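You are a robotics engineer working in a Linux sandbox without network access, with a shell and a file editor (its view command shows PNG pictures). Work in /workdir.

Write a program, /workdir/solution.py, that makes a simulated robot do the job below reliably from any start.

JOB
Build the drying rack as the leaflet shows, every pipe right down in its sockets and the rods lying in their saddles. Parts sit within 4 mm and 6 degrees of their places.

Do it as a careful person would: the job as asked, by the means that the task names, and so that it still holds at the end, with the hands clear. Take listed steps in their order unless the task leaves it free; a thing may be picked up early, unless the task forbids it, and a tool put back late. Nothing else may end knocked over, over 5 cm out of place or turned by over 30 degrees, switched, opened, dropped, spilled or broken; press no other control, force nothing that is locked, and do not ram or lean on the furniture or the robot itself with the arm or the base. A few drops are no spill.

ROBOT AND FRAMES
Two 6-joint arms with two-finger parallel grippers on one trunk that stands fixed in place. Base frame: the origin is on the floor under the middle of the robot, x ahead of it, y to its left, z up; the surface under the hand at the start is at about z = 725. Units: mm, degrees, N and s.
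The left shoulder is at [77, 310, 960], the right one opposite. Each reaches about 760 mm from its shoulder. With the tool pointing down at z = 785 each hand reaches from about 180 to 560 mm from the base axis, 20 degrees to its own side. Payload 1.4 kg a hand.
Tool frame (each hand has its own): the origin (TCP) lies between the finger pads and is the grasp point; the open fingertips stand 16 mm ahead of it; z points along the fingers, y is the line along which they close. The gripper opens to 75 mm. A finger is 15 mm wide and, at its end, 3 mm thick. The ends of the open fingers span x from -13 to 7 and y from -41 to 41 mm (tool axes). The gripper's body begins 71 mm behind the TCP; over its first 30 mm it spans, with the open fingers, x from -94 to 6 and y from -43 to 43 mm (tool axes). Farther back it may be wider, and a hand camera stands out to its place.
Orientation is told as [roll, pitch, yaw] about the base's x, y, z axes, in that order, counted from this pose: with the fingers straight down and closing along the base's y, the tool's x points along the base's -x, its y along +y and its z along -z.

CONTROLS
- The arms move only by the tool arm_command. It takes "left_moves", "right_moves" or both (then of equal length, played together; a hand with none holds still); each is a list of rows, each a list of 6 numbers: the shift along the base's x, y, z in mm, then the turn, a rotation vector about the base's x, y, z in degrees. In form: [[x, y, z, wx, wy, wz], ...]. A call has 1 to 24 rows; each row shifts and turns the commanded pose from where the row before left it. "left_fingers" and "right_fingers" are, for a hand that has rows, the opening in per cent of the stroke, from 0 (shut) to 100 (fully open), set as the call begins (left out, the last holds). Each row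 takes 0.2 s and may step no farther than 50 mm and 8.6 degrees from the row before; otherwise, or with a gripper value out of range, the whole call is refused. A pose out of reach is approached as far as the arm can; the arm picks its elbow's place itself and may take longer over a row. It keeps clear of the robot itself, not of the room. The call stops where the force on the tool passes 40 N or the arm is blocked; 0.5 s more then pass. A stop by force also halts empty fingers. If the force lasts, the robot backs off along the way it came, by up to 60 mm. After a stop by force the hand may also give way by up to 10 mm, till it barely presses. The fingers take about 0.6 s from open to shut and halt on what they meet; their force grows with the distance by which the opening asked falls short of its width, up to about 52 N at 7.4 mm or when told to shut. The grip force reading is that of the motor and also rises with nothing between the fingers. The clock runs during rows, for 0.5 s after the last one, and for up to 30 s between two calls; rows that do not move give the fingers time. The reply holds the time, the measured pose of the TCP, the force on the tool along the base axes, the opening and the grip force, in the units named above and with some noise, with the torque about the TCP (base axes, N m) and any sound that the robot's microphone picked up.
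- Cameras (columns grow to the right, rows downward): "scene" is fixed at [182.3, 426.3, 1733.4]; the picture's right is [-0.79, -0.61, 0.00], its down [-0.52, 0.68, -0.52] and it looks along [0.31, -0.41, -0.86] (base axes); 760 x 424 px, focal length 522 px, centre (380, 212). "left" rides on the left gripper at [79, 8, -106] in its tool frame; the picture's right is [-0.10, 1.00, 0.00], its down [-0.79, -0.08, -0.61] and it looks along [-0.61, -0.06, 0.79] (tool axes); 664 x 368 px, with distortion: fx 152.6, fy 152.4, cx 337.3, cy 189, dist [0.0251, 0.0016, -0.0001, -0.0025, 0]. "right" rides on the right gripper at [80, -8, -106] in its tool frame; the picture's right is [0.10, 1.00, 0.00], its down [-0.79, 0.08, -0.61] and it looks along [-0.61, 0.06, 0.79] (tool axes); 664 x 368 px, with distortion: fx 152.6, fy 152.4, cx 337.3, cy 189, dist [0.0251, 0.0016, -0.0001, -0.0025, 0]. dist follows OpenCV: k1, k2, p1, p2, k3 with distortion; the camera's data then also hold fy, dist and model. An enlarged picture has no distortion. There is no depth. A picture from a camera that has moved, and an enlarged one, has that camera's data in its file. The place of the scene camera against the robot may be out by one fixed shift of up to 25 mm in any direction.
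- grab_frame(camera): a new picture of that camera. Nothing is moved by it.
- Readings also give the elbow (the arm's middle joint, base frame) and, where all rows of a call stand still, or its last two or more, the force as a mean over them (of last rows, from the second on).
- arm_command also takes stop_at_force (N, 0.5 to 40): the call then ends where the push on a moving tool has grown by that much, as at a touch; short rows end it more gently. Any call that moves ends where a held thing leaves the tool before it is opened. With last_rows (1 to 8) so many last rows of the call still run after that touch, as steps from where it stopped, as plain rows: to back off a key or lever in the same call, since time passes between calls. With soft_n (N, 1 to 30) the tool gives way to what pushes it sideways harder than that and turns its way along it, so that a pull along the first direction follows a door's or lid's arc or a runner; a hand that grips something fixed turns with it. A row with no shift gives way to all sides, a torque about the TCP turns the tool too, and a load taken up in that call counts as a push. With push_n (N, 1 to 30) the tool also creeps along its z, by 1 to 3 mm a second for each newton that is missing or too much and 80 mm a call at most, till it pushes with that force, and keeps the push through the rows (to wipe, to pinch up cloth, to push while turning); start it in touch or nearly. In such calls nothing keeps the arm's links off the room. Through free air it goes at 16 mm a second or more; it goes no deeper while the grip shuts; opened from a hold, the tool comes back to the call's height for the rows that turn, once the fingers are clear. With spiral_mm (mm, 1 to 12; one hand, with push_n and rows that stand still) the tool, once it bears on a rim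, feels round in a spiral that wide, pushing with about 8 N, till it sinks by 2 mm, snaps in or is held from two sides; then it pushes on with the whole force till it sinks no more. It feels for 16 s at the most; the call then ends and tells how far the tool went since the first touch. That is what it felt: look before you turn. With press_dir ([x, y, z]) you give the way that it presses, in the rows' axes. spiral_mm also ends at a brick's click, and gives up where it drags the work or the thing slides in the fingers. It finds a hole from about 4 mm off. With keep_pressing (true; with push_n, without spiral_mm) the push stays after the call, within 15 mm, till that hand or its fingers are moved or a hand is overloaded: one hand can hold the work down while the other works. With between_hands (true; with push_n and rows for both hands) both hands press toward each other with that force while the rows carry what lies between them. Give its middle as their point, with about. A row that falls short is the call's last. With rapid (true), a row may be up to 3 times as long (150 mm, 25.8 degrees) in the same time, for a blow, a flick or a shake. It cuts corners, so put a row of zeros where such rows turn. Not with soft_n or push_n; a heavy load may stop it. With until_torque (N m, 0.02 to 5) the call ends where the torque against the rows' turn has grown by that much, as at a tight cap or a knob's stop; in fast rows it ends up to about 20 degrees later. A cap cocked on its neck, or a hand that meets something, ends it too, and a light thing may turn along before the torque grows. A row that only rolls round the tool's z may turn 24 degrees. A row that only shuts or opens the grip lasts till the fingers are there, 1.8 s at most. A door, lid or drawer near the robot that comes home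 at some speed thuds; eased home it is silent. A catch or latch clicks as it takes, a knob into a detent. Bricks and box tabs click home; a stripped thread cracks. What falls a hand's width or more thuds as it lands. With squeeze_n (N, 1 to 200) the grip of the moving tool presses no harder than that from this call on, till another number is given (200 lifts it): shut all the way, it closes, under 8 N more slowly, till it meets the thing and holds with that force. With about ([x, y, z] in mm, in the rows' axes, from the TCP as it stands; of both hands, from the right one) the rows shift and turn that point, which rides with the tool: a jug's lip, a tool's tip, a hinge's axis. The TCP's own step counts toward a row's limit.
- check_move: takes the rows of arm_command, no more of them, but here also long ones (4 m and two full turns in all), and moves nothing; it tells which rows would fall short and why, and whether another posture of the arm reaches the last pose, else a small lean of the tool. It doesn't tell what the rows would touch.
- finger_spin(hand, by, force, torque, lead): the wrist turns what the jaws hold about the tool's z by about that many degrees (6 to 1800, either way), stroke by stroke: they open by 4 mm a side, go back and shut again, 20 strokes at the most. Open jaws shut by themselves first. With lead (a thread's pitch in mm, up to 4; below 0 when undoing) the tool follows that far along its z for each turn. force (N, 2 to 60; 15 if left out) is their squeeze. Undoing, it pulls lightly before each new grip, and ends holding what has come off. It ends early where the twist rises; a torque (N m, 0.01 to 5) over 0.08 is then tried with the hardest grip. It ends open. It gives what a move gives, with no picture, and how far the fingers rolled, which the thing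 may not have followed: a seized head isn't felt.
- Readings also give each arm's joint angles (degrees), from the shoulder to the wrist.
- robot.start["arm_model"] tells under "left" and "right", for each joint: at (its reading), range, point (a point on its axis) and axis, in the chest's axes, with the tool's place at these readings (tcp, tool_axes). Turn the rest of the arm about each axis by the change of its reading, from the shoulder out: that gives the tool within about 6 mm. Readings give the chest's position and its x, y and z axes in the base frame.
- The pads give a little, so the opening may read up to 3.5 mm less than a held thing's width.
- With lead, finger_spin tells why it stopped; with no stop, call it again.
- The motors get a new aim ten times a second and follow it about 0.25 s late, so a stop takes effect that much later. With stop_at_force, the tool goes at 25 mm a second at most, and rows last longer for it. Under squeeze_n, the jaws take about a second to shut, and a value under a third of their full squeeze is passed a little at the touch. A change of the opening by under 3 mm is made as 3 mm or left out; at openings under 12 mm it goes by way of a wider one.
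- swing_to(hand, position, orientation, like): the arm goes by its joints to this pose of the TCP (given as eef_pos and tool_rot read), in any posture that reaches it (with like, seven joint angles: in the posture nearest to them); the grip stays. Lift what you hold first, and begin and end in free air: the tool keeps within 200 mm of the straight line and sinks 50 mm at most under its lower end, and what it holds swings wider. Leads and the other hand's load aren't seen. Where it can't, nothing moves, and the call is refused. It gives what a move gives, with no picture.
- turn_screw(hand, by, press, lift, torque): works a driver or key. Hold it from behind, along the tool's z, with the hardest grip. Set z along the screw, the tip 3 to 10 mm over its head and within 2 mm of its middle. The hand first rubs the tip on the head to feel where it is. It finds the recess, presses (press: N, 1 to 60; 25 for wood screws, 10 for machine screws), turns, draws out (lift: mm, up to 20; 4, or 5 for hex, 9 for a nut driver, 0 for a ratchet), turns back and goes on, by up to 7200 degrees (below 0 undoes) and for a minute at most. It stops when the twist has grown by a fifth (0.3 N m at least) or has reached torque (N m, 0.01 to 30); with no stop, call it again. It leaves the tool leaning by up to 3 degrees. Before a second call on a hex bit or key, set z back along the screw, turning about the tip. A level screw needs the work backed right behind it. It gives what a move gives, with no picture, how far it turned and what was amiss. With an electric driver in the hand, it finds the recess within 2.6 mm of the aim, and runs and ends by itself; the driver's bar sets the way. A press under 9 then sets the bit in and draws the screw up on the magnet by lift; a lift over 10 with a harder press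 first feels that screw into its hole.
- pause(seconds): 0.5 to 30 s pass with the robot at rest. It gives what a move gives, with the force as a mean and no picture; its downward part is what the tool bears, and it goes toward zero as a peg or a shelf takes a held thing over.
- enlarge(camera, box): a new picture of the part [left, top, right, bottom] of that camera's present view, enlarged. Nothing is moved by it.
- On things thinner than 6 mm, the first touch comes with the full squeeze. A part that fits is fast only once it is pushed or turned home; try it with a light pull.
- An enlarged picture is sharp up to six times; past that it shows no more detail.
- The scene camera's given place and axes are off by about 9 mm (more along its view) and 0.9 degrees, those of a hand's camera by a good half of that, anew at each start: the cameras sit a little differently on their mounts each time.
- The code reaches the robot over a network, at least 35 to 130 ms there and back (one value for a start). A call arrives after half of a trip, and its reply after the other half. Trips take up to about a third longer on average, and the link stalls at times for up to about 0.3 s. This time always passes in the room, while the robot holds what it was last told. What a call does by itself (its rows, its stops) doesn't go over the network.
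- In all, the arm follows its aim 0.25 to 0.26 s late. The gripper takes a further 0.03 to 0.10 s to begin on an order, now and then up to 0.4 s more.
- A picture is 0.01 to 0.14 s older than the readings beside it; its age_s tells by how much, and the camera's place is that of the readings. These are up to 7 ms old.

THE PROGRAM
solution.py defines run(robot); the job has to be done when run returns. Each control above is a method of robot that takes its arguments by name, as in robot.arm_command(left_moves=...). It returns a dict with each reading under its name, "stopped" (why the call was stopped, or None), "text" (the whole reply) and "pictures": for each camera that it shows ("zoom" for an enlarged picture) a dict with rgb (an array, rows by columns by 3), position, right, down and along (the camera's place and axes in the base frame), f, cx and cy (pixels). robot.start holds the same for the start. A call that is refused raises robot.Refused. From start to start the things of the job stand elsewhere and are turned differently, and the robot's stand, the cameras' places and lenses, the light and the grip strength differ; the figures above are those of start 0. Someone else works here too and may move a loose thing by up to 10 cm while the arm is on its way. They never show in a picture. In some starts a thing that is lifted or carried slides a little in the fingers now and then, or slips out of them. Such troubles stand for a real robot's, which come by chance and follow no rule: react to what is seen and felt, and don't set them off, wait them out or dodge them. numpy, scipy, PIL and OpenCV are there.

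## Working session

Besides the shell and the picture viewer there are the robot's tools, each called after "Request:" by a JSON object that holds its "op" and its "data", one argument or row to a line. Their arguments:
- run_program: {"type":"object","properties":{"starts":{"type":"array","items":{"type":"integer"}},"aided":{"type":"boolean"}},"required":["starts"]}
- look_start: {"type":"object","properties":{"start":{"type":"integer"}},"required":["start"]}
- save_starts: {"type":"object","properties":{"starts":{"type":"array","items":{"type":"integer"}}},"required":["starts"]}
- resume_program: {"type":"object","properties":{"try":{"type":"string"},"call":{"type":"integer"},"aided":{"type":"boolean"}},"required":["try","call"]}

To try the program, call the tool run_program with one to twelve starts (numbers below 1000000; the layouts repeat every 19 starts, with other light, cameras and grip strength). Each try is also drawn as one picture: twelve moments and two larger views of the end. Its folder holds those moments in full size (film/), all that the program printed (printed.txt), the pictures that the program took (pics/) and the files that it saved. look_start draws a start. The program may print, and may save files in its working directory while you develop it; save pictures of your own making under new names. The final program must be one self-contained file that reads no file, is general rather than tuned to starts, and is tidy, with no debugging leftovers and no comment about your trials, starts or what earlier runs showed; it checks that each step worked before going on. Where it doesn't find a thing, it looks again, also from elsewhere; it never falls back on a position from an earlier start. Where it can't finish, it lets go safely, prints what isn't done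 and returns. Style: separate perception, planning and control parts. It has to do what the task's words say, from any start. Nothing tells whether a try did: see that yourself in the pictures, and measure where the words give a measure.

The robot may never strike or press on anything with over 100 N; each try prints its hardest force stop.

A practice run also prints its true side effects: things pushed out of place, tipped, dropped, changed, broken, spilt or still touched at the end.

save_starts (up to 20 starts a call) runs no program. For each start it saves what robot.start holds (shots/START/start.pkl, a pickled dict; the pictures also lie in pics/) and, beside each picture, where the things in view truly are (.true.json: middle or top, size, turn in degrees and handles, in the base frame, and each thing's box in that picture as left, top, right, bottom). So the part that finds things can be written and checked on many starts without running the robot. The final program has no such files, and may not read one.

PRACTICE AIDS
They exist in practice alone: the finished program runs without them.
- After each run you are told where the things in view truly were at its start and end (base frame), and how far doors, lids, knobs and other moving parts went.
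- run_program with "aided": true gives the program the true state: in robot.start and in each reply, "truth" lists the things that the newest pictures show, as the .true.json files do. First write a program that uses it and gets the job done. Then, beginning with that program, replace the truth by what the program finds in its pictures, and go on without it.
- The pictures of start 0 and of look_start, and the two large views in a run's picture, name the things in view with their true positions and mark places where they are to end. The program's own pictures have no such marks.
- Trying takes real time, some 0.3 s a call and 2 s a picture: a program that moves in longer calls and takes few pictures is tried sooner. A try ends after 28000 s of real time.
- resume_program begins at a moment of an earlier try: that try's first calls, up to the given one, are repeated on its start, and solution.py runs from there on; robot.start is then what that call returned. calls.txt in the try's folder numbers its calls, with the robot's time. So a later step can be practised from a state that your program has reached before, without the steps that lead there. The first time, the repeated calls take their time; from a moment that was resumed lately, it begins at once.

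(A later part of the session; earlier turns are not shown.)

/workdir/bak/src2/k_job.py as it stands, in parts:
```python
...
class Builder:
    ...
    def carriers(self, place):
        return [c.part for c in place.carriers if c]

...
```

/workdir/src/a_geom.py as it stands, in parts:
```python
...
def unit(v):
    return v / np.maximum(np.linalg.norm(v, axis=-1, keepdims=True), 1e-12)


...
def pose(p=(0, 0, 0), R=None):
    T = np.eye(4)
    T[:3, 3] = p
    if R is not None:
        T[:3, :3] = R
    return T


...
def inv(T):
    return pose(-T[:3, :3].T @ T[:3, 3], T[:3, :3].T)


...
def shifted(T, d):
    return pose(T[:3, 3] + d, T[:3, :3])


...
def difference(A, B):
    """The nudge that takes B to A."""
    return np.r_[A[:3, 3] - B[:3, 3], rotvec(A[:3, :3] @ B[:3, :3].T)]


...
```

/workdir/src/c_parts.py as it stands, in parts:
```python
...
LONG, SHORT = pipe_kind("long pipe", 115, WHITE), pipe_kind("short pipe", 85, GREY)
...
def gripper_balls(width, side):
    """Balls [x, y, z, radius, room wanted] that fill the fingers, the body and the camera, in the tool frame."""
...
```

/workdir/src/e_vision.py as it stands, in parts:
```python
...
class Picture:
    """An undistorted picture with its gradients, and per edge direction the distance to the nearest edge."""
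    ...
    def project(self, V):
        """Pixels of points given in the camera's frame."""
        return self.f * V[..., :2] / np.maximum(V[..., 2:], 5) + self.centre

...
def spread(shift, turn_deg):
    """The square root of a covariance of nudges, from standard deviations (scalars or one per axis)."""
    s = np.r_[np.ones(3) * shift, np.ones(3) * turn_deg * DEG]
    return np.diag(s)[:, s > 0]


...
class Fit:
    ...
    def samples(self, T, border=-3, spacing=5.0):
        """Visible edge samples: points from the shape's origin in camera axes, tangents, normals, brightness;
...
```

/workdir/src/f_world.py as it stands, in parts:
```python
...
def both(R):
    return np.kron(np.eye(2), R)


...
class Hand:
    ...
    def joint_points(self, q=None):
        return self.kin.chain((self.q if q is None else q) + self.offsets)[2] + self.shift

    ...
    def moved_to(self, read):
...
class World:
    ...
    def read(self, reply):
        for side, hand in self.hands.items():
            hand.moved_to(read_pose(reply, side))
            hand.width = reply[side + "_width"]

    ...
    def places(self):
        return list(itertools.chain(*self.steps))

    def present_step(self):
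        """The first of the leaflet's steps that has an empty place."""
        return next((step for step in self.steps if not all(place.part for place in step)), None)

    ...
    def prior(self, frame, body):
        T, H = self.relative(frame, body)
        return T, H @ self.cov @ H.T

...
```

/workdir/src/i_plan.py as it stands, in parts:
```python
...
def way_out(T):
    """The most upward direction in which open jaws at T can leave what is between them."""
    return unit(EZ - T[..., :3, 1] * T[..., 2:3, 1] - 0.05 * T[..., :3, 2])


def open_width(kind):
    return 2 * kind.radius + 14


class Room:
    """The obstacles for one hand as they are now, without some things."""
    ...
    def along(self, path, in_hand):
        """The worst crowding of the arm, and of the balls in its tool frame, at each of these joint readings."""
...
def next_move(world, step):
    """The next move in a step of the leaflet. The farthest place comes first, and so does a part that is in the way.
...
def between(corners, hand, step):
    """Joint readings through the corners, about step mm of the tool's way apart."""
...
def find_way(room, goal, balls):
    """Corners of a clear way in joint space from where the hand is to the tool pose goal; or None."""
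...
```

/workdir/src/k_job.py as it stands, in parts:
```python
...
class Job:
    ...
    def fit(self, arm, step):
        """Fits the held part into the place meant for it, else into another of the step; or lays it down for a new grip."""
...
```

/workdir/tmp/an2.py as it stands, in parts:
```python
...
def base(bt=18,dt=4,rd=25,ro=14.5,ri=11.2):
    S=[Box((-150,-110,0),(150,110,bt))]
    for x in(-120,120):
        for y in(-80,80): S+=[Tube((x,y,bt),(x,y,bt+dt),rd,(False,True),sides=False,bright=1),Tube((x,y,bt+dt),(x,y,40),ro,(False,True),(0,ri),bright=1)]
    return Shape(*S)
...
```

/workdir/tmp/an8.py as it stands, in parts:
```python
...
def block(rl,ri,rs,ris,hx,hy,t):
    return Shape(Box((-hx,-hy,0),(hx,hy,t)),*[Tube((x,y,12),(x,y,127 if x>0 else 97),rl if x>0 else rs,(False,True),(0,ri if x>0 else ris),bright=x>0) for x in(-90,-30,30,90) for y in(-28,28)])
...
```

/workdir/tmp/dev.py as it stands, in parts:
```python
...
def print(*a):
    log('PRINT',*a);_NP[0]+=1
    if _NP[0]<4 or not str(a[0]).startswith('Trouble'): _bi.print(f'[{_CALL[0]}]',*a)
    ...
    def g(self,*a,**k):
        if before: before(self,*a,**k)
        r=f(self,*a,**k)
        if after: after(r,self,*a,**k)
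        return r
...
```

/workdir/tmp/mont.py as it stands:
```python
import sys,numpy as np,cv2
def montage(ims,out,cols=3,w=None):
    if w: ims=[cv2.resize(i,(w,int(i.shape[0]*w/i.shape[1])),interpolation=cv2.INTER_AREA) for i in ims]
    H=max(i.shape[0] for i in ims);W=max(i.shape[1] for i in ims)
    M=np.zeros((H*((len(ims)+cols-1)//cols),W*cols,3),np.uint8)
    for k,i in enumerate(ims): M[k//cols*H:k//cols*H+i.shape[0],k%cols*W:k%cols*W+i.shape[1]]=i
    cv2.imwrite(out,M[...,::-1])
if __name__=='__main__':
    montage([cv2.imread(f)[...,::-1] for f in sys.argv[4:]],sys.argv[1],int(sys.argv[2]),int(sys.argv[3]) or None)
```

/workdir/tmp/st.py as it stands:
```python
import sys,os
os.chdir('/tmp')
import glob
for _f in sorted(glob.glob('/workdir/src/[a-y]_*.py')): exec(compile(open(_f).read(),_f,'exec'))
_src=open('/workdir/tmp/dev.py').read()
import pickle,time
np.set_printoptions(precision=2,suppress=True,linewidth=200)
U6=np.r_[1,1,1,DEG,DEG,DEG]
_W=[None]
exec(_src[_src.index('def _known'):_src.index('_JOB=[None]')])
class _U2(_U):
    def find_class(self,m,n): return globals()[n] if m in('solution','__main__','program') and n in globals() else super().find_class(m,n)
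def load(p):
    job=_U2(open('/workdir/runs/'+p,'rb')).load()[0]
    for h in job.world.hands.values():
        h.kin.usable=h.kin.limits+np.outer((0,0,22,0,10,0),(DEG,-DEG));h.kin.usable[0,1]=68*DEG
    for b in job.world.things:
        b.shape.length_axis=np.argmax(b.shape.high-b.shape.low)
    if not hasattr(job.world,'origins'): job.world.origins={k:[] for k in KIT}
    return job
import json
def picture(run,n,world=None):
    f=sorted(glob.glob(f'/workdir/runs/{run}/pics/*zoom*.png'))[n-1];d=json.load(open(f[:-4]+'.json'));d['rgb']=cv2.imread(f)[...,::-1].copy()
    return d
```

```bash
cd /workdir/runs/027_start243; python3 ../../tmp/mont.py /workdir/tmp/m.jpg 3 500 v118.jpg v119.jpg v120.jpg v121.jpg v122.jpg v154.jpg; ls *.pkl | tr '\n' ' '; sed -n '436,456p' calls.txt | tr '\n' ';'; sed -n '640,660p' log.txt | cut -c1-130; python3 - <<'E'
import numpy as np
np.set_printoptions(precision=1,suppress=True,linewidth=200)
M=np.load('mot.npy')
for m in M[(M[:,0]>=445)&(M[:,0]<=455)]: print(int(m[0]),int(m[1]),np.degrees(m[8:14]),np.degrees(m[2:8]-m[8:14]),m[14:17])
E
```

```text
s109.pkl s129.pkl s140.pkl s161.pkl s173.pkl s190.pkl s202.pkl s219.pkl s231.pkl s251.pkl s273.pkl s288.pkl s319.pkl s33.pkl s331.pkl s354.pkl s369.pkl s392.pkl s404.pkl s424.pkl s435.pkl s447.pkl s48.pkl s537.pkl s554.pkl s67.pkl s80.pkl s97.pkl 436 788.9 s arm_command;437 789.9 s arm_command;438 791.6 s arm_command;439 793.5 s arm_command;440 793.6 s enlarge;441 799.5 s arm_command;442 799.7 s enlarge;443 804.7 s arm_command;444 804.8 s enlarge;445 808.5 s arm_command;446 808.6 s enlarge;447 810.0 s enlarge;448 819.0 s arm_command;449 821.3 s arm_command;450 823.0 s arm_command;451 823.1 s enlarge;452 825.5 s arm_command;453 825.6 s enlarge;454 827.2 s arm_command;455 830.3 s arm_command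;456 830.4 s enlarge;[456 830s]    v122 l f272 rod#23 s0.69 w0.54 n50 sh0.38 z0.6 d[-0.  -0.   0.5 -0.  -0.  -0. ]
[456 830s]    v122 l f272 short pipe#13 s0.53 w0.40 n40 sh1.00 z0.6 d[-0.3 -0.1  0.1 -0.  -0.2  0. ]
[456 830s]    v122 l f272 short pipe#13? s0.55 w0.48 n40 sh1.00 z0.2 d[-0.8  0.2 -0.2 -0.   0.   0.8]
[457 830s]    v123 s f1419 base s0.19 w0.14 n116 sh0.38 z0.2 d[ 0.1  0.2 -0.2 -0.   0.  -0. ]
[457 830s]    v123 s f1419 base? s0.20 w0.14 n116 sh0.38 z0.3 d[ 0.2  0.4 -0.2 -0.2  0.1 -0.2]
[457 830s]    v123 s f1419 block s0.89 w0.84 n24 sh0.67 z0.4 d[-0.2 -0.4  0.5  0.   0.  -0. ]
[457 830s]    v123 s f1419 rod#17 s0.64 w0.63 n102 sh0.59 z0.3 d[-0.6 -0.5  0.7  0.  -0.  -0. ]
[457 830s]    v123 s f1419 elbow rail#18 s0.56 w0.46 n142 sh0.86 z0.7 d[-1.  -0.6  1.4 -0.  -0.  -0. ]
[457 830s]    v123 s f1419 elbow rail#18? s0.56 w0.46 n142 sh0.86 z0.6 d[-0.7 -0.5  1.4  0.  -0.2 -0.1]
[457 830s]    v123 s f1419 elbow rail#22 s0.16 w0.15 n117 sh0.66 z1.0 d[-0.4  0.1  0.8  0.  -0.2  0.1]
[457 830s]    v123 s f1419 elbow rail#22? s0.20 w0.18 n118 sh0.66 z0.4 d[ 1.4  1.1  0.1  0.  -0.2  0.1]
[457 830s]    v123 s f1419 rod#23 s0.65 w0.64 n81 sh0.47 z0.4 d[-0.4 -0.5  0.4 -0.   0.  -0. ]
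[457 830s]    v123 s f1419 short pipe#13 s0.29 w0.29 n33 sh0.55 z0.4 d[-0.1 -0.  -0.1  0.  -0.2 -0. ]
[457 830s]    v123 s f1419 short pipe#13? s0.23 w0.23 n31 sh0.52 z0.4 d[ 0.8  2.9  0.1  0.  -0.  -1.1]
[457 830s]    FORGET elbow rail#22 [ 390.8 -368.1  747.7]
[460 849s]    v124 l f244 base s0.71 w0.69 n109 sh0.39 z1.5 d[ 1.5 -1.7  0.5 -0.2 -0.1  0.3]
[460 849s]    v124 l f244 rod#17 s0.50 w0.19 n111 sh0.83 z2.0 d[-0.1 -0.2  2.6 -0.3  0.1  0. ]
[460 849s]    v124 l f244 rod#17? s0.54 w0.10 n112 sh0.84 z0.8 d[-2.1 -6.4  0.3 -0.   0.1  0. ]
[460 849s]    v124 l f244 rod#23 s0.61 w0.25 n121 sh0.91 z0.9 d[ 0.1 -0.1  0.7 -0.1  0.1  0. ]
[460 849s]    v124 l f244 rod#23? s0.64 w0.23 n120 sh0.90 z0.3 d[ 0.2 -2.   0.2 -0.   0.1  0.3]
[462 858s]    v125 l f211 base s0.77 w0.76 n164 sh0.65 z1.4 d[-0.2 -0.8 -1.5 -0.   0.2  0. ]
445 1 [ 50.9 -30.8 112.8  68.  103.3  65. ] [ 0.2 -0.7  1.4 -0.8 -0.4 -0.5] [-0.1 -0.5  0.6]
448 1 [24.5 47.3 46.6 80.4 65.7 94. ] [ 0.1 -2.1  4.5 -3.3  0.9  0.2] [ 2.3 -0.2  4.3]
449 1 [24.  47.  47.7 79.7 64.  92.7] [-0.3 -1.5  0.5 -0.7  0.3 -0.1] [ 3.  -0.5  3.5]
450 1 [24.7 47.5 46.7 80.8 65.6 94.4] [ 0.6  1.6 -1.7  1.1  1.6  0.9] [-3.3  2.   1.9]
452 1 [27.4 42.2 54.4 75.3 71.3 97.8] [ 1.1  1.8  2.3 -2.   3.3  0.3] [ 0.   2.7 11.6]
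454 1 [27.3 41.8 54.6 75.1 71.1 97.8] [ 0.1  0.1  0.3 -0.1  0.3  0.1] [-1.9  2.4  2.6]
455 1 [44.3 28.9 66.6 70.6 98.9 81.3] [ 0.1 -1.1 -1.8  1.4 -0.6 -0.9] [ 1.6 -1.6  0.2]
```

View /workdir/tmp/m.jpg

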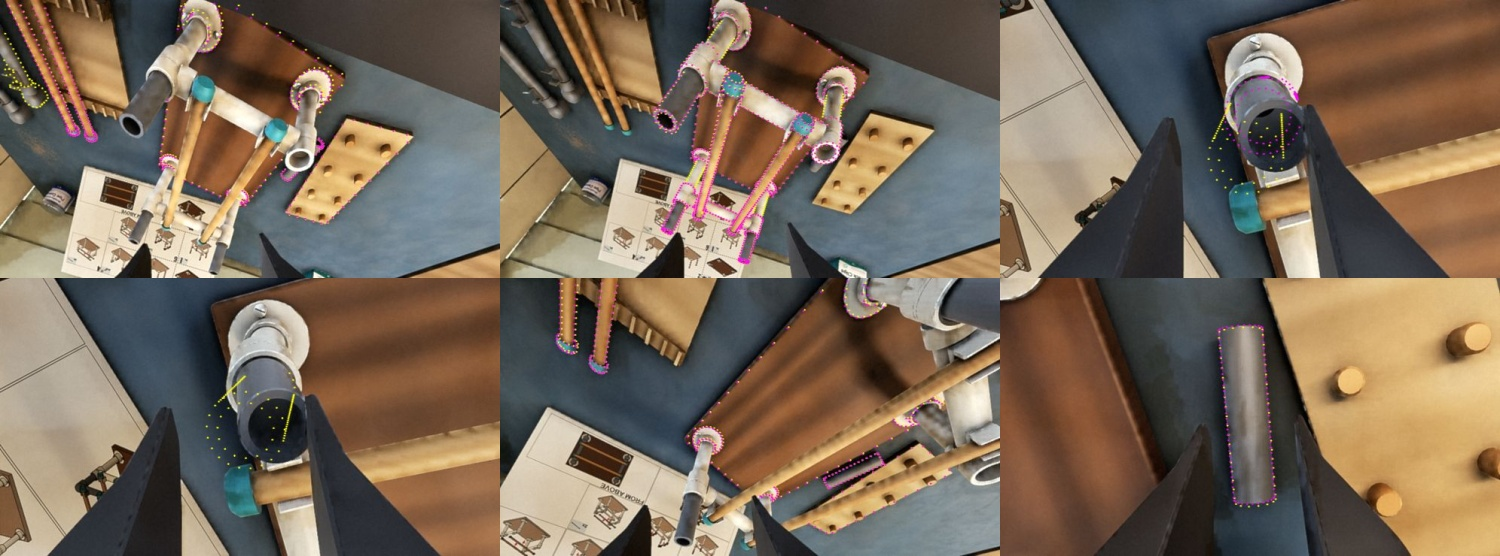

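```bash
cd /workdir; grep -n " v12[2-5] .* base\|v11[5-9] .* base\|v15[2-8] .* base" runs/027_start243/log.txt | cut -c1-120; cat > tmp/t20.py <<'E'
exec(open('/workdir/tmp/st.py').read())
for s in (424,447,537,554):
    j=load(f'027_start243/s{s}.pkl');w=j.world;print(s,w.base.T[:3,3],np.degrees(np.arctan2(w.base.T[1,0],w.base.T[0,0])),w.block.T[:3,3])
j=load('027_start243/s447.pkl');w=j.world;h=w.hands['left']
m=next_move(w,w.present_step());T=m.part.pose()@m.grip;print(m.cost,m.side,T[:3,3],T[:3,2],T[:3,0])
room=Room(w,'left');G=shifted(T,way_out(T)*50);balls=gripper_balls(open_width(SHORT),'left')
c=find_way(room,G,balls);print(np.degrees(c))
path=between(c,h,25)
for q,a,b in zip(path,room.along(path,balls),room.along(path,balls*(1,1,1,1,0)+(0,0,0,0,22))): print(h.pose(q)[:3,3].round(),h.joint_points(q)[3:5].round().tolist(),round(a,2),round(b,2))
j=load('027_start243/s537.pkl');w=j.world;h=w.hands['left']
q=np.load('/workdir/runs/027_start243/mot.npy');q=q[q[:,0]==545][0][8:14];print(np.degrees(q),h.joint_points(q).round(),h.pose(q)[:3])
print([(b.kind.name,b.pose()[:3,3].round().tolist()) for b in w.things if b.parent is w.base])
room=Room(w,'left');print(room.along([q],np.array([[0,0,-300,1,1.]])))
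E
python3 tmp/t20.py
```

```text
582:[440 794s]    v115 l f262 base s0.71 w0.71 n154 sh0.57 z1.0 d[ 0.3 -0.4 -1.7  0.   0.1  0.1]
585:[442 800s]    v116 l f320 base s0.78 w0.76 n91 sh0.34 z1.4 d[ 1.2  1.3 -1.   0.1 -0.   0.2]
588:[444 805s]    v117 l f306 base s0.80 w0.79 n57 sh0.17 z2.2 d[-3.1  2.2 -0.8  0.3  0.4 -0.1]
591:[446 808s]    v118 l f292 base s0.70 w0.68 n134 sh0.49 z1.7 d[ 3.1 -1.1 -0.2 -0.2 -0.1  0.1]
601:[447 808s]    v119 l f278 base s0.69 w0.69 n140 sh0.52 z1.0 d[ 0.5  0.1 -0.7 -0.   0.1 -0. ]
637:[456 830s]    v122 l f272 base s0.65 w0.63 n130 sh0.48 z1.1 d[ 1.6 -0.7  0.5 -0.2 -0.2 -0.1]
643:[457 830s]    v123 s f1419 base s0.19 w0.14 n116 sh0.38 z0.2 d[ 0.1  0.2 -0.2 -0.   0.  -0. ]
644:[457 830s]    v123 s f1419 base? s0.20 w0.14 n116 sh0.38 z0.3 d[ 0.2  0.4 -0.2 -0.2  0.1 -0.2]
655:[460 849s]    v124 l f244 base s0.71 w0.69 n109 sh0.39 z1.5 d[ 1.5 -1.7  0.5 -0.2 -0.1  0.3]
660:[462 858s]    v125 l f211 base s0.77 w0.76 n164 sh0.65 z1.4 d[-0.2 -0.8 -1.5 -0.   0.2  0. ]
738:[534 1069s]    v152 l f219 base s0.71 w0.71 n21 sh0.08 z1.0 d[-1.7  2.2 -1.4  0.1  0.2  0.4]
765:[565 1144s]    v158 r f303 base s0.63 w0.50 n141 sh0.53 z1.3 d[-1.4  2.5  0.6  0.4  0.2  1. ]
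424 [350.16 105.07 725.  ] 171.20409989349963 [372.58 330.83 725.  ]
447 [350.07 105.02 725.  ] 171.23336200702033 [372.49 330.66 725.  ]
537 [371.48  88.9  725.09] -177.20046210774544 [372.96 330.89 725.  ]
554 [371.46  88.88 725.09] -177.2032222078012 [372.94 330.86 725.  ]
6.935010670736374 left [456.3    4.98 908.82] [-0.12 -0.33 -0.94] [-0.3  -0.89  0.35]
[[ 50.83 -30.9  112.96  68.   103.22  64.77]
 [ 24.25  40.08  41.62  84.    65.23  98.05]
 [ 24.37  42.35  42.38  84.    65.77  96.73]
 [ 24.48  44.87  42.77  84.    66.24  95.48]
 [ 24.56  47.62  42.8   84.    66.64  94.3 ]
 [ 24.57  46.29  50.4   77.89  66.66  94.23]]
[ 219.  120. 1061.] [[164.0, 193.0, 1289.0], [207.0, 142.0, 1239.0]] 0.0 0.0
[ 232.  105. 1070.] [[183.0, 179.0, 1299.0], [228.0, 130.0, 1247.0]] 0.0 0.0
[ 247.   89. 1077.] [[204.0, 166.0, 1306.0], [250.0, 120.0, 1254.0]] 0.0 0.0
[ 263.   75. 1083.] [[226.0, 154.0, 1312.0], [273.0, 110.0, 1258.0]] 0.0 0.0
[ 281.   61. 1087.] [[250.0, 143.0, 1315.0], [298.0, 102.0, 1260.0]] 0.0 0.0
[ 300.   48. 1088.] [[275.0, 134.0, 1316.0], [323.0, 95.0, 1259.0]] 0.0 0.0
[ 321.   37. 1088.] [[301.0, 126.0, 1314.0], [349.0, 89.0, 1256.0]] 0.0 0.0
[ 342.   27. 1086.] [[327.0, 120.0, 1310.0], [376.0, 86.0, 1251.0]] 0.0 0.0
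[ 364.   19. 1083.] [[353.0, 116.0, 1303.0], [402.0, 84.0, 1243.0]] 0.0 0.0
[ 387.   13. 1077.] [[380.0, 114.0, 1295.0], [429.0, 85.0, 1233.0]] 0.0 0.0
[ 410.    8. 1069.] [[406.0, 114.0, 1284.0], [455.0, 87.0, 1221.0]] 0.0 0.0
[ 433.    6. 1060.] [[432.0, 116.0, 1271.0], [480.0, 92.0, 1207.0]] 0.0 0.0
[ 455.    6. 1049.] [[456.0, 121.0, 1256.0], [504.0, 98.0, 1191.0]] 0.0 0.0
[ 456.    6. 1027.] [[467.0, 114.0, 1237.0], [512.0, 94.0, 1169.0]] 0.0 0.0
[ 456.    6. 1004.] [[478.0, 108.0, 1216.0], [520.0, 89.0, 1146.0]] 0.0 0.0
[457.   6. 982.] [[488.0, 103.0, 1195.0], [527.0, 85.0, 1123.0]] 0.0 0.29
[457.   6. 959.] [[489.0, 102.0, 1173.0], [527.0, 85.0, 1100.0]] 0.0 0.68
[ 9.05 58.95 85.83 63.42 86.91 -3.04] [[  74.  298.  916.]
 [  93.  295.  957.]
 [ 316.  257. 1095.]
 [ 503.  225.  930.]
 [ 498.  226.  846.]
 [ 447.  235.  837.]] [[ -0.84   0.17  -0.52 342.46]
 [  0.15   0.99   0.08 252.07]
 [  0.52  -0.01  -0.85 747.99]]
[('long pipe', [248.0, 163.0, 803.0]), ('long pipe', [256.0, 4.0, 803.0]), ('long pipe', [487.0, 175.0, 803.0]), ('long pipe', [496.0, 15.0, 803.0]), ('short pipe', [255.0, 3.0, 907.0]), ('short pipe', [488.0, 174.0, 907.0]), ('tee rail', [492.0, 94.0, 863.0]), ('tee rail', [252.0, 83.0, 863.0]), ('rod', [369.0, 129.0, 884.0]), ('rod', [373.0, 49.0, 884.0])]
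[1.07]
```

```bash
cd /workdir/runs/027_start243; python3 ../../tmp/mont.py /workdir/tmp/m.jpg 2 700 v122.jpg v123.jpg v124.jpg v125.jpg; grep -n " base" log.txt | awk -F: '$1>660 && $1<740' | cut -c1-110 | head -40; grep -n "TEXT\|STOP\|SOUND" log.txt | awk -F: '$1>630 && $1<742' | cut -c1-160
```

```text
661:[464 865s]    v126 l f211 base s0.71 w0.68 n174 sh0.67 z1.3 d[ 0.1  1.2 -1.3  0.1  0.2  0.1]
664:[468 881s]    v127 r f273 base s0.66 w0.62 n150 sh0.58 z1.1 d[-1.   0.6 -1.9 -0.1  0.3  0.1]
675:[476 905s]    v130 l f297 base s0.77 w0.70 n67 sh0.25 z1.1 d[ 0.8 -1.8  0.  -0.1 -0.1 -0. ]
679:[479 918s]    v131 r f236 base s0.65 w0.62 n96 sh0.37 z0.9 d[ 1.6 -0.9 -1.4 -0.2 -0.1 -0.1]
682:[482 928s]    v132 l f269 base s0.77 w0.74 n118 sh0.45 z1.8 d[-0.8  0.9 -3.6  0.3  0.3 -0.1]
686:[484 937s]    v133 l f324 base s0.82 w0.77 n96 sh0.29 z2.2 d[ 3.4 -0.7  0.7 -0.2 -0.4  0.2]
687:[486 941s]    v134 l f432 base s0.75 w0.72 n163 sh0.32 z1.9 d[ 1.4 -2.3  1.1 -0.3 -0.2  0.1]
689:[489 949s]    v135 l f351 base s0.77 w0.72 n66 sh0.22 z1.5 d[ 1.5 -2.   0.6 -0.2 -0.   0.3]
693:[493 960s]    v136 r f271 base s0.58 w0.55 n54 sh0.21 z1.6 d[ 0.8 -2.7 -4.  -0.4  0.2 -0.2]
694:[493 960s]    v136 r f271 base? s0.66 w0.63 n55 sh0.21 z0.6 d[ 1.  -3.3 -0.9  0.   0.1 -1.5]
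698:[496 970s]    v137 l f220 base s0.70 w0.69 n100 sh0.38 z1.5 d[-2.2  0.3 -1.6  0.2  0.5  0.9]
702:[498 977s]    v138 l f325 base s0.78 w0.78 n111 sh0.33 z1.7 d[ 1.5 -1.8  1.1 -0.3 -0.2  0.4]
703:[500 982s]    v139 l f432 base s0.78 w0.72 n147 sh0.29 z1.7 d[ 0.1 -2.1  1.1 -0.4 -0.3  0.2]
705:[503 987s]    v140 l f348 base s0.10 w0.07 n95 sh0.29 z1.8 d[ 0.2 -3.3 -0.5 -0.4 -0.  -0. ]
706:[503 987s]    v140 l f348 base? s0.66 w0.41 n46 sh0.14 z3.9 d[ 22.2 -11.5   1.2   0.2  -0.4  13.1]
707:[507 999s]    v141 l f340 base s0.20 w0.19 n69 sh0.23 z1.2 d[-0.4 -2.1  0.5 -0.3  0.  -0.1]
708:[507 999s]    v141 l f340 base? s0.41 w0.41 n83 sh0.28 z1.4 d[ 8.6 -2.3 -0.8 -0.2 -0.   4.8]
723:[519 1028s]    v146 r f323 base s0.20 w0.15 n65 sh0.25 z1.8 d[ 2.8 -3.3 -4.4 -0.5 -0.1 -0.2]
724:[519 1028s]    v146 r f323 base? s0.59 w0.53 n63 sh0.24 z3.7 d[ 20.5 -18.3  -2.2  -0.2  -0.3  11.1]
738:[534 1069s]    v152 l f219 base s0.71 w0.71 n21 sh0.08 z1.0 d[-1.7  2.2 -1.4  0.1  0.2  0.4]
```

View /workdir/tmp/m.jpg

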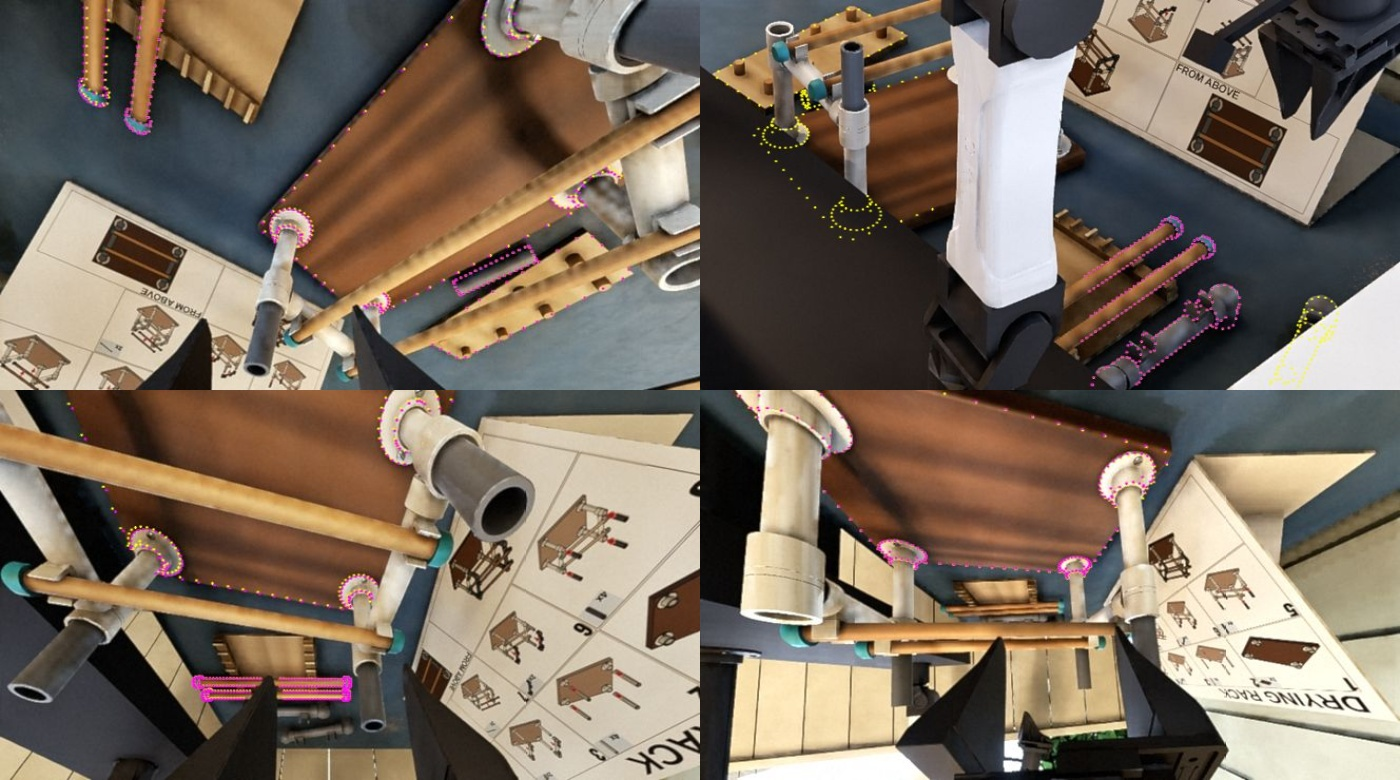

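```bash
cd /workdir; cat > tmp/t21.py <<'E'
exec(open('/workdir/tmp/st.py').read())
run='027_start243'
def pic(run,n,w,name):
    p=Picture(picture(run,n));p.name=name
    if name in w.hands: h=w.hands[name];h.moved_to(p.read@inv(h.read_mount))
    return p
j=load(run+'/s447.pkl');w=j.world;h=w.hands['left']
print(np.degrees(h.offsets),h.shift,np.degrees(np.sqrt(np.diag(w.cov)[h.cells[:6]])))
pl=[p for p in w.places() if p.kind is SHORT and p.part and (w.base.pose()@p.T)[1,3]<20][0]
ims=[]
for n in (120,121):
    p=pic(run,n,w,'left');im=p.rgb.copy();C=h.camera.pose()
    T,cov=w.prior(h.camera,pl.part);print(np.degrees(h.q),np.sqrt(np.diag(cov))/U6)
    for b in [w.base,pl.carriers[0].part,pl.part]:
        f=j.eyes.fit(p,b);g=j.eyes.fit(p,b,spread(8,1))
        print(n,b.kind and b.kind.name,f.score,f.count,both(C[:3,:3])@difference(f.T,f.guess)/U6,g.score,both(C[:3,:3])@difference(g.T,g.guess)/U6)
        for u in p.project(f.samples(f.guess,spacing=6)[0]+f.guess[:3,3]): cv2.circle(im,(int(u[0]),int(u[1])),1,(255,255,0),-1)
    ims.append(im)
cv2.imwrite('/workdir/tmp/m.jpg',np.hstack(ims)[...,::-1])
M=np.load(f'/workdir/runs/{run}/mot.npy')
for m in M[(M[:,0]>=333)&(M[:,0]<=336)]: print(int(m[0]),int(m[1]),np.degrees(m[8:14]))
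E
python3 tmp/t21.py
```

```text
[ 0.65 -0.48  0.36  3.38  2.8   2.7 ] [13.46 -1.7  -2.72] [0.21 0.12 0.16 0.16 0.08 0.16]
[24.72 47.12 47.44 80.41 65.68 94.35] [1.37 1.33 1.32 0.44 0.46 0.84]
120 None 0.5904864668925915 96 [-0.55 -0.53 -0.08 -0.08  0.1  -0.3 ] 0.6320926574542739 [-0.45  0.02  0.29  0.66  0.39 -0.42]
120 tee rail 0.3869444250381688 201 [-4.98 -1.72 -1.15 -0.12  0.63  0.49] 0.5279394195049268 [ -7.75 -14.27   9.46   0.34  -1.76  -1.79]
120 short pipe 0.16560922984330526 160 [-4.03  0.46 -0.79  0.03 -0.04  0.01] 0.45960170783751764 [-8.16 -4.17  1.55 -1.63 -3.24  0.02]
[27.47 41.94 54.86 74.98 71.37 97.82] [1.37 1.34 1.31 0.45 0.5  0.82]
121 None 0.5626787943846846 101 [-0.23 -1.18 -0.38 -0.07  0.02  0.02] 0.6340638014058828 [-1.65 -2.24 -0.91  0.73  0.19  0.9 ]
121 tee rail 0.21145736502502174 164 [0.03 3.43 0.5  0.34 0.01 0.01] 0.3583013283051496 [-7.67 -4.15 -1.31 -0.98 -1.08 -0.08]
121 short pipe 0.1133634261329536 162 [ 2.66 -0.56  0.59 -0.06  0.03 -0.03] 0.3774429676457565 [-13.19  -4.61  -5.07   0.77  -4.18   0.  ]
333 1 [25.09 45.71 53.22 76.4  68.22 94.06]
334 1 [24.8  45.75 53.68 76.05 68.07 93.37]
335 1 [25.47 46.5  51.87 77.26 69.04 94.63]
```

View /workdir/tmp/m.jpg

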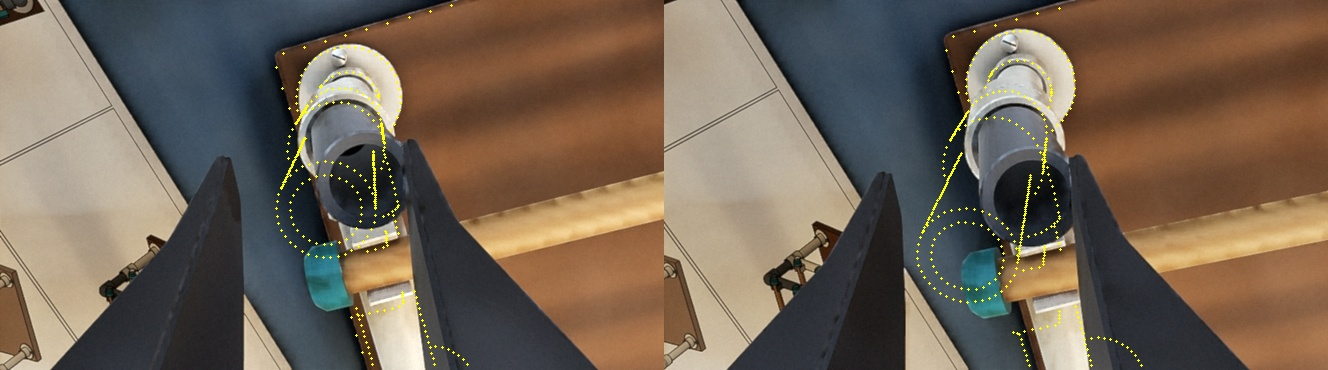

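```bash
cd /workdir; cat > tmp/t22.py <<'E'
exec(open('/workdir/tmp/t21.py').read().split("ims=[]")[0])
ims=[]
for n in (119,120,121):
    p=pic(run,n,w,'left');im=p.rgb.copy();C=h.camera.pose()
    for b in w.things:
        if b is w.base or b.parent is w.base:
            f=j.eyes.fit(p,b)
            for u in p.project(f.samples(f.guess,spacing=6)[0]+f.guess[:3,3]): cv2.circle(im,(int(u[0]),int(u[1])),1,(255,255,0),-1)
            if n>119 and f.count>20:
                best=None
                for d in itertools.product((-8,0,8),repeat=3):
                    T0=b.T;b.T=shifted(T0,np.array(d,float));g=j.eyes.fit(p,b,spread(4,1.5));b.T=T0
                    if best is None or g.score*g.count**.2>best.score*best.count**.2: best=g
                print(n,b.kind and b.kind.name,b.pose()[:3,3].round(),round(best.score,2),best.count,both(C[:3,:3])@difference(best.T,f.guess)/U6,'sight',unit(b.pose()[:3,3]-C[:3,3]))
    ims.append(im)
cv2.imwrite('/workdir/tmp/m.jpg',cv2.resize(ims[1],None,fx=2,fy=2)[...,::-1])
E
python3 tmp/t22.py; sed -n '305,337p' runs/027_start243/log.txt | grep -v pulse | cut -c1-130 | head -12
```

```text
[ 0.65 -0.48  0.36  3.38  2.8   2.7 ] [13.46 -1.7  -2.72] [0.21 0.12 0.16 0.16 0.08 0.16]
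120 None [350. 105. 725.] 0.65 97 [-0.59  0.15  0.79  0.93  0.75 -0.41] sight [-0.21  0.33 -0.92]
120 short pipe [457.   7. 907.] 0.59 172 [-7.25 -2.51  0.63  0.37 -4.34  0.01] sight [ 0.12  0.17 -0.98]
120 tee rail [469.  86. 863.] 0.56 227 [ -7.74 -14.18   9.14   0.74  -0.61  -2.13] sight [ 0.13  0.43 -0.89]
120 rod [343.  65. 884.] 0.58 115 [-2.26 -1.99  3.5  -0.11 -0.62 -0.63] sight [-0.36  0.37 -0.86]
121 None [350. 105. 725.] 0.69 89 [-2.72 -3.23 -0.35  0.95  0.4   1.48] sight [-0.17  0.36 -0.92]
121 long pipe [457.   8. 803.] 0.6 117 [-4.33 -8.21 -9.2   3.77 -4.04  0.01] sight [ 0.14  0.16 -0.98]
121 short pipe [457.   7. 907.] 0.46 207 [-14.25 -10.51   2.57  -3.98  -5.02   0.05] sight [ 0.21  0.25 -0.95]
121 tee rail [469.  86. 863.] 0.44 205 [-5.68 -4.91 -2.04 -2.34 -3.54 -0.88] sight [ 0.2   0.47 -0.86]
121 rod [343.  65. 884.] 0.57 94 [-3.74 -3.63  3.02  0.03 -0.05 -0.76] sight [-0.3   0.43 -0.85]
[243 472s]   pressed 6 0 [351.9 146.  891. ] [-0.7, 0.1, 5.3]
[245 473s]    v72 l f212 base s0.69 w0.68 n130 sh0.48 z0.5 d[-0.  -0.   0.1 -0.1  0.   0.1]
[245 473s]    v72 l f212 tee rail#19 s0.66 w0.66 n10 sh0.06 z0.3 d[ 0.2  0.1  0.1  0.  -0.   0. ]
[245 473s]    v72 l f212 tee rail#20 s0.11 w0.10 n123 sh0.43 z0.5 d[ 0.   0.1 -0.3  0.  -0.  -0. ]
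[245 473s]    v72 l f212 tee rail#20? s0.64 w0.53 n81 sh0.29 z1.6 d[-4.4  0.4  0.  -0.5 -1.7  0.1]
[245 473s]    v72 l f212 rod#21 s0.81 w0.81 n76 sh0.35 z0.5 d[-0.1  0.   0.3  0.   0.  -0. ]
[245 473s] PRINT Trouble: a joint could not be seen.
[245 473s] RECOVER Failed('a joint could not be seen')   File "solution.py", line 2133, in insert     if miss < 4 and self.lower(a
[250 487s]    v73 r f295 base s0.72 w0.69 n157 sh0.59 z1.6 d[-1.4  3.7 -0.2  0.3  0.2  0.1]
[250 487s]    v73 r f295 block s0.93 w0.93 n25 sh0.74 z0.2 d[-0.1  0.   0.   0.   0.  -0. ]
[250 487s]    v73 r f295 short pipe#13 s0.74 w0.61 n52 sh0.90 z0.5 d[-0.3 -0.1  0.  -0.  -0.   0. ]
[250 487s]    v73 r f295 short pipe#14 s0.65 w0.50 n42 sh0.72 z0.3 d[ 0.2  0.1 -0.2  0.  -0.  -0. ]
```

View /workdir/tmp/m.jpg

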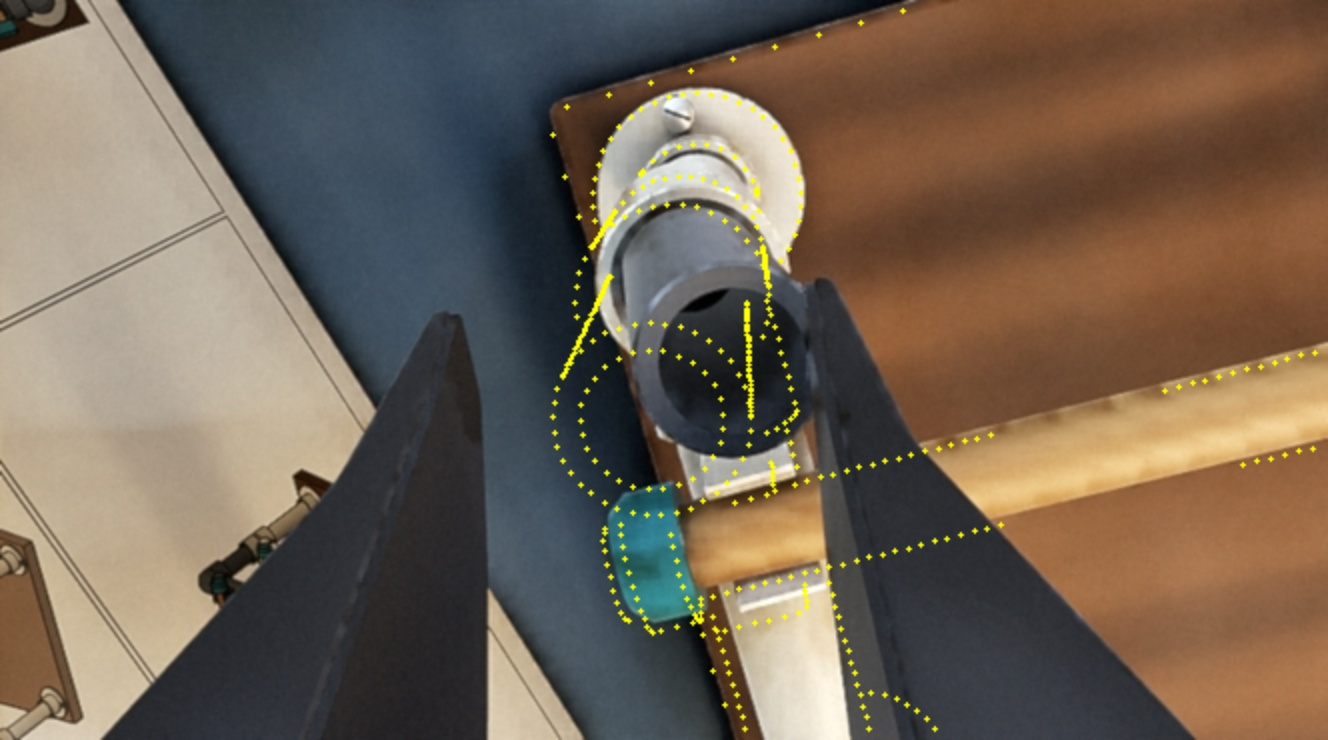

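```bash
cd /workdir; n=$(grep -n "STOPPED" runs/027_start228/log.txt | head -1 | cut -d: -f1); sed -n "$((n-14)),$((n+2))p" runs/027_start228/log.txt | cut -c1-200; for s in 228 229 230 234 235 237 239 241 242 244 245; do echo "== $s $(grep -c TEXT runs/027_start$s/log.txt)"; awk '/INSERT/{k=$5; if(k=="rod") printf "\n %s %s%s%s:",$1,$4,$7,$8} k=="rod"&&/CENTRE/{printf " C%s%s",$4,$5} k=="rod"&&/centred/{printf ">%s%s",$4,$5} /settle rod/{printf " s%s",($5=="["?$6:$5)} /Trouble/{printf " TROUBLE"}' runs/027_start$s/log.txt | tr -d '[' | cut -c1-150 | tail -n +2; echo; done
```

```text
[91 188s]   LOWER lean 42 [ 2.1 -1.3  6.9] [-2.4  0.1 -0.1]
[92 190s]   dipped [602.3  70.4 817. ] [-0.7, -0.6, -0.2]
[93 191s]   pressed 3 0 [601.7  70.1 811.2] [0.9, -0.9, 1.5]
[96 194s]   pressed 6 0 [602.3  71.7 802. ] [-0.2, -0.2, 7.9]
[98 196s]    v32 l f280 base s0.79 w0.74 n156 sh0.37 z1.9 d[ 0.8  1.1  0.8 -0.1 -0.1  0. ]
[98 196s]    v32 l f280 long pipe#10 s0.71 w0.71 n22 sh0.18 z0.2 d[-0.  0.  0.  0. -0. -0.]
[98 196s]   -> True [ -0.5   0.2 -17.9] [-0.6, 0.5, 3.1]
[101 199s]    v33 l f388 base s0.87 w0.81 n167 sh0.33 z1.3 d[ 0.4  0.3  1.2 -0.1 -0.   0. ]
[101 199s]    v33 l f388 long pipe#10 s0.72 w0.56 n153 sh0.81 z0.6 d[-0.5  0.1  1.   0.1  0.2  0. ]
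[101 199s]     settle long pipe [-0.3  0.2  0.9]
[101 199s]   SEATED left T [-0.2  0.1  0.7  0.2  0.1]
[101 199s] PICK left long pipe#12 [649.7 212.6 794.5] lean 40 grip [-3.  0.  1.] 
[102 203s] TEXT stops so far: 1, the hardest at 40 N
[102 203s] TEXT stopped in row 13 (left hand): the force on the tool passed its limit at 40 N (the readings are from after the stop); the commanded pose is now the measured one
[102 203s] STOPPED time_s: 203.2 left_eef_pos: [641.9, 220.8, 860.8] left_tool_rot: [-2.4, -38.0, -20.0] left_force: [-2.3, -0.9, 0.2] left_torque: [-0.01, 0.01, 0.02] left_width: 35.0 left_grasp_forc
[102 203s] PRINT Trouble: stopped in row 13 (left hand): the force on the tool passed its limit at 40 N (the readings are from after the stop); the commanded pose is now the measured one.
[102 203s] RECOVER Stopped('stopped in row 13 (left hand): the force on the tool passed its limit at 40 N (the readings are from after the stop); the commanded pose is now the measured one') 39, in go
== 228 460
 248 right0.-40.: C-1.9-0.4>-0.20.1 s-0.7
 288 right0.40.: C-3.10.4>-1.90.3 s-0.7 s-0.4 s-0.4
 619 right0.-40.: C-3.20.>-0.3-1. s-0.8
 656 right0.40.: C-0.5-0.3>-0.5-0.3 s-0.9 s1.7 s2.8 s0.5 s1.7

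== 229 0
 232 right0.-40.: C-0.70.1>-0.70.1 s-0.6
 269 right0.40.: C-1.0.6>-1.0.6 s-0.5 s2.4 s0.8
 515 right0.-40.: C-2.0.5>-0.2-0. s-0.8
 552 right0.40.: C-1.3-0.1>-0.9-0.8 s0.1 s1.4 s-0.8 s1.7 s1.4

== 230 0
 261 right0.-40.: C0.9>0.9 s-0.2
 296 right0.40.: C1.10.1>1.10.1 s0.2 s0.3 s0.7
 562 right0.-40.: C-0.21.4>-0.21.4 s-0.7
 594 right0.40.: C-0.40.9>-0.40.9 s-0.8 s-2.8 s-0.8 s-0.4 s-1.2

== 234 231
 253 left0.-40.: C1.3>0.3 s1.
 288 left0.40.: C3.1>1.8 s0.8 s0.6 s2.9
 584 left0.-40.: C4.40.1>1.9 s0.2
 624 left0.40.: C0.10.4>0.10.4 s1. s-1. s0.6 s2.6 s3.2

== 235 0
 238 left0.-40.: C0.70.1>0.70.1 s0.3
 276 right0.40.: C1.1>1.1 s-1.1 s0.6 s2.3
 563 right0.-40.: C-1.8-0.>-1.10.4 s-0.3
 601 right0.40.: C-3.6-0.9>-1.2-1.5 s0.4 s0.3 s2.3 s-0. s1.2

== 237 0
 267 right0.-40.: C0.40.2>0.40.2 s-0.7
 297 right0.40.: C-0.80.3>-0.80.3 s-0.8 s1.2 s1.1
 570 right0.-40.: C-1.31.2>-1.30.6 s-1.5
 602 right0.40.: C-2.30.3>-0.80.3 s-1. s0.5 s0.6 s0.3 s0.5

== 239 0
 354 right0.40.: C-4.-0.9>-0.8-1.2 s-1.3
 385 right0.-40.: C-5.9-0.6>-2.7-0.8 s-1.8 s-3. TROUBLE s-3.9
 442 right0.40.: C-1.10.3>-1.10.3 s-0.3 s-3.8 s-1.7
 743 right0.40.: C-1.7-1.9>0.4 s-0.2
 781 right0.-40.: C-3.6-0.8>-1.5-0.8 s-0.6 s-0.5 s0.3 s-2.7 s-2.9

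== 241 0
 243 right0.40.: C1.0.6>1.0.6 s1.
 277 right0.-40.: C-1.1-0.3>-1.1-0.3 s0. s-1.6 s-1.9
 558 right0.40.: C-2.2-1.1>-0.7-0.3 s0.7
 597 right0.-40.: C0.3>0.3 s1.8 s0.3 s0.1 s0.6 s-1.3

== 242 0
 241 right0.-40.: C2.3>1.8 s0.3
 288 right0.40.: C2.4>2.3 s0.7 s0.9 TROUBLE s0.9
 410 left0.40.: C1.7>0.7 s1.5 s0.1 s0.9
 642 right0.-40.: C2.1>1.2 s0.3
 677 right0.40.: C2.4>1.8 s0.4 s-1.2 s0.1 s-1.8 s0.8

== 244 102
 257 right0.-40.: C0.30.1>0.30.1 s-1.5
 292 right0.40.: C-0.8-2.3>-0.8-2.3 s-0.2 s2.8 s-1.8 TROUBLE
 686 right0.-40.: C-0.80.7>-0.80.7 s0.2 TROUBLE TROUBLE TROUBLE TROUBLE
 803 right0.40.: C-0.30.1>-0.30.1 s-0.8 s2.5 s-1.5 s-3.1 s-0.9

== 245 210
 294 right0.-40.: C-1.4-1.4>-1.1-1.3 s-1.6
 334 right0.40.: C1.1>1.1 s0.4 s-0.6 s0.2
 639 right0.-40.: C0.5>0.5 s-0.5
 674 right0.40.: C0.20.8>0.20.8 s-1.2 s-1.3 s-0.2 s1.6 s-0.5
```

```bash
cd /workdir; for s in 228 234 244 245; do echo == $s; grep TEXT runs/027_start$s/log.txt | cut -d' ' -f4- | cut -c1-110 | sed 's/[0-9]\+/N/g' | sort | uniq -c | sort -rn | head -4; grep -m1 TEXT runs/027_start$s/log.txt | cut -c1-170; done; grep -n "Trouble" runs/027_start244/log.txt | cut -c1-100; n=$(grep -n "did not get round" runs/027_start244/log.txt | head -1 | cut -d: -f1); sed -n "$((n-16)),$((n))p" runs/027_start244/log.txt | cut -c1-150; grep -h "eased" runs/027_start*/log.txt | cut -d' ' -f5- | head -40 | tr -s ' ' | paste - - -
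```

```text
== 228
    459 stops so far: N, the hardest at N N
      1 stopped in row N (left hand): the force on the tool passed its limit at N N (the readings are from after the
[102 203s] TEXT stops so far: 1, the hardest at 40 N
== 234
    230 stops so far: N
      1 stopped in row N (left hand): the arm was blocked; the commanded pose is now the measured one
[346 564s] TEXT stops so far: 1
== 244
    101 stops so far: N
      1 stopped in row N (right hand): the arm was blocked; the commanded pose is now the measured one
[714 1194s] TEXT stops so far: 1
== 245
    209 stops so far: N
      1 stopped in row N (left hand): the arm was blocked; the commanded pose is now the measured one
[434 741s] TEXT stops so far: 1
335:[239 425s] PRINT Trouble: the rod has moved.
800:[625 1047s] PRINT Trouble: the elbow rail is not where it should be.
957:[732 1223s] PRINT Trouble: the hand did not get round the rod.
972:[742 1249s] PRINT Trouble: the rod has moved.
999:[757 1273s] PRINT Trouble: the hand did not get round the rod.
1030:[776 1313s] PRINT Trouble: the rod is not where it should be.
[724 1213s]    v168 r f211 rod#19 s0.87 w0.37 n143 sh0.80 z3.2 d[-1.5  4.7 -1.8  0.1  0.9  0.8]
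[724 1213s]    v168 r f211 rod#19? s0.91 w0.52 n142 sh0.78 z1.2 d[-10.1   4.4   0.2  -0.    0.2   0.8]
[725 1215s] TEXT stops so far: 1
[726 1215s]    v169 r f211 rod#19 s0.89 w0.46 n151 sh0.76 z0.8 d[-1.5  0.4  0.3 -0.  -0.1  0. ]
[727 1216s] TEXT stops so far: 1
[728 1218s] TEXT stops so far: 1
[728 1218s]       pulse [ 0.    1.    0.   -0.58 -0.19  0.  ] [-0.04  0.01 -0.1   0.05 -0.08  0.06] [ 423.2 -125.3  761. ] [-1.7, -1.3, 5.7]
[729 1219s] TEXT stops so far: 1
[729 1219s]       pulse [ 0.    1.    0.   -0.53 -0.19 -0.08] [-0.    0.   -0.03  0.02 -0.01 -0.1 ] [ 423.3 -125.3  761.1] [-0.7, 0.3, 4.4]
[730 1221s] TEXT stops so far: 1
[730 1221s]       pulse [ 0.    1.    0.   -0.51 -0.18  0.  ] [-0.04  0.09 -0.11  0.11 -0.04  0.07] [ 423.3 -125.4  760.9] [-1.3, -0.9, 4.9]
[731 1222s] TEXT stops so far: 1
[731 1222s]       pulse [ 0.    1.    0.   -0.53 -0.22 -0.07] [-0.    0.06 -0.14  0.16 -0.06 -0.1 ] [ 423.3 -125.3  761. ] [-0.4, 0.1, 2.9]
[732 1223s] TEXT stops so far: 1
[732 1223s]       pulse [ 0.    1.    0.   -0.52 -0.18  0.  ] [-0.04  0.07 -0.1   0.09  0.1   0.07] [ 423.6 -125.8  760.9] [-1.1, 0.6, 1.6]
[732 1223s]   trim 3.7 -> 3.8 in 5
[732 1223s] PRINT Trouble: the hand did not get round the rod.
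eased [ 0. -1.2 37.1 -0.5 -0.5 -0.4]	eased [ 6. 2.9 47.7 0.7 -1.8 0.5]	eased [-0.6 -1.1 34.1 -0.1 -0.3 -0. ]
eased [ 0.1 -0.8 37.1 -0.1 -0.2 -0.3]	eased [ 2.6 -1.4 34.4 -0.2 -0.3 -0.2]	eased [-0.8 -0. 35.4 -0. 0.1 0.1]
eased [ 2. -2.3 35.4 0.1 -0.4 -0. ]	eased [ 0.1 0.2 33.1 -0.1 -0.3 0.1]	eased [-0.8 -2.1 35.9 -0.1 -0.1 -0.2]
eased [ 1.4 1.4 32. 0.6 -0.4 0.1]	eased [ 1.1 0.7 30.7 0.2 -0.5 0.2]	eased [ 1.6 -0.3 36.1 -0.5 -0.4 0.2]
eased [ 3.6 0.7 46.9 -0.1 -1.6 0.2]	eased [ 1.7 2.3 45. 0.2 -0.6 0.4]	eased [ 0.6 -0.2 36.1 -0.1 -0.4 0.3]
eased [-1.5 0.2 34.8 0.2 0.1 -0.2]	eased [ 2.6 0.1 39.4 -0.3 -0.7 0.2]	
```

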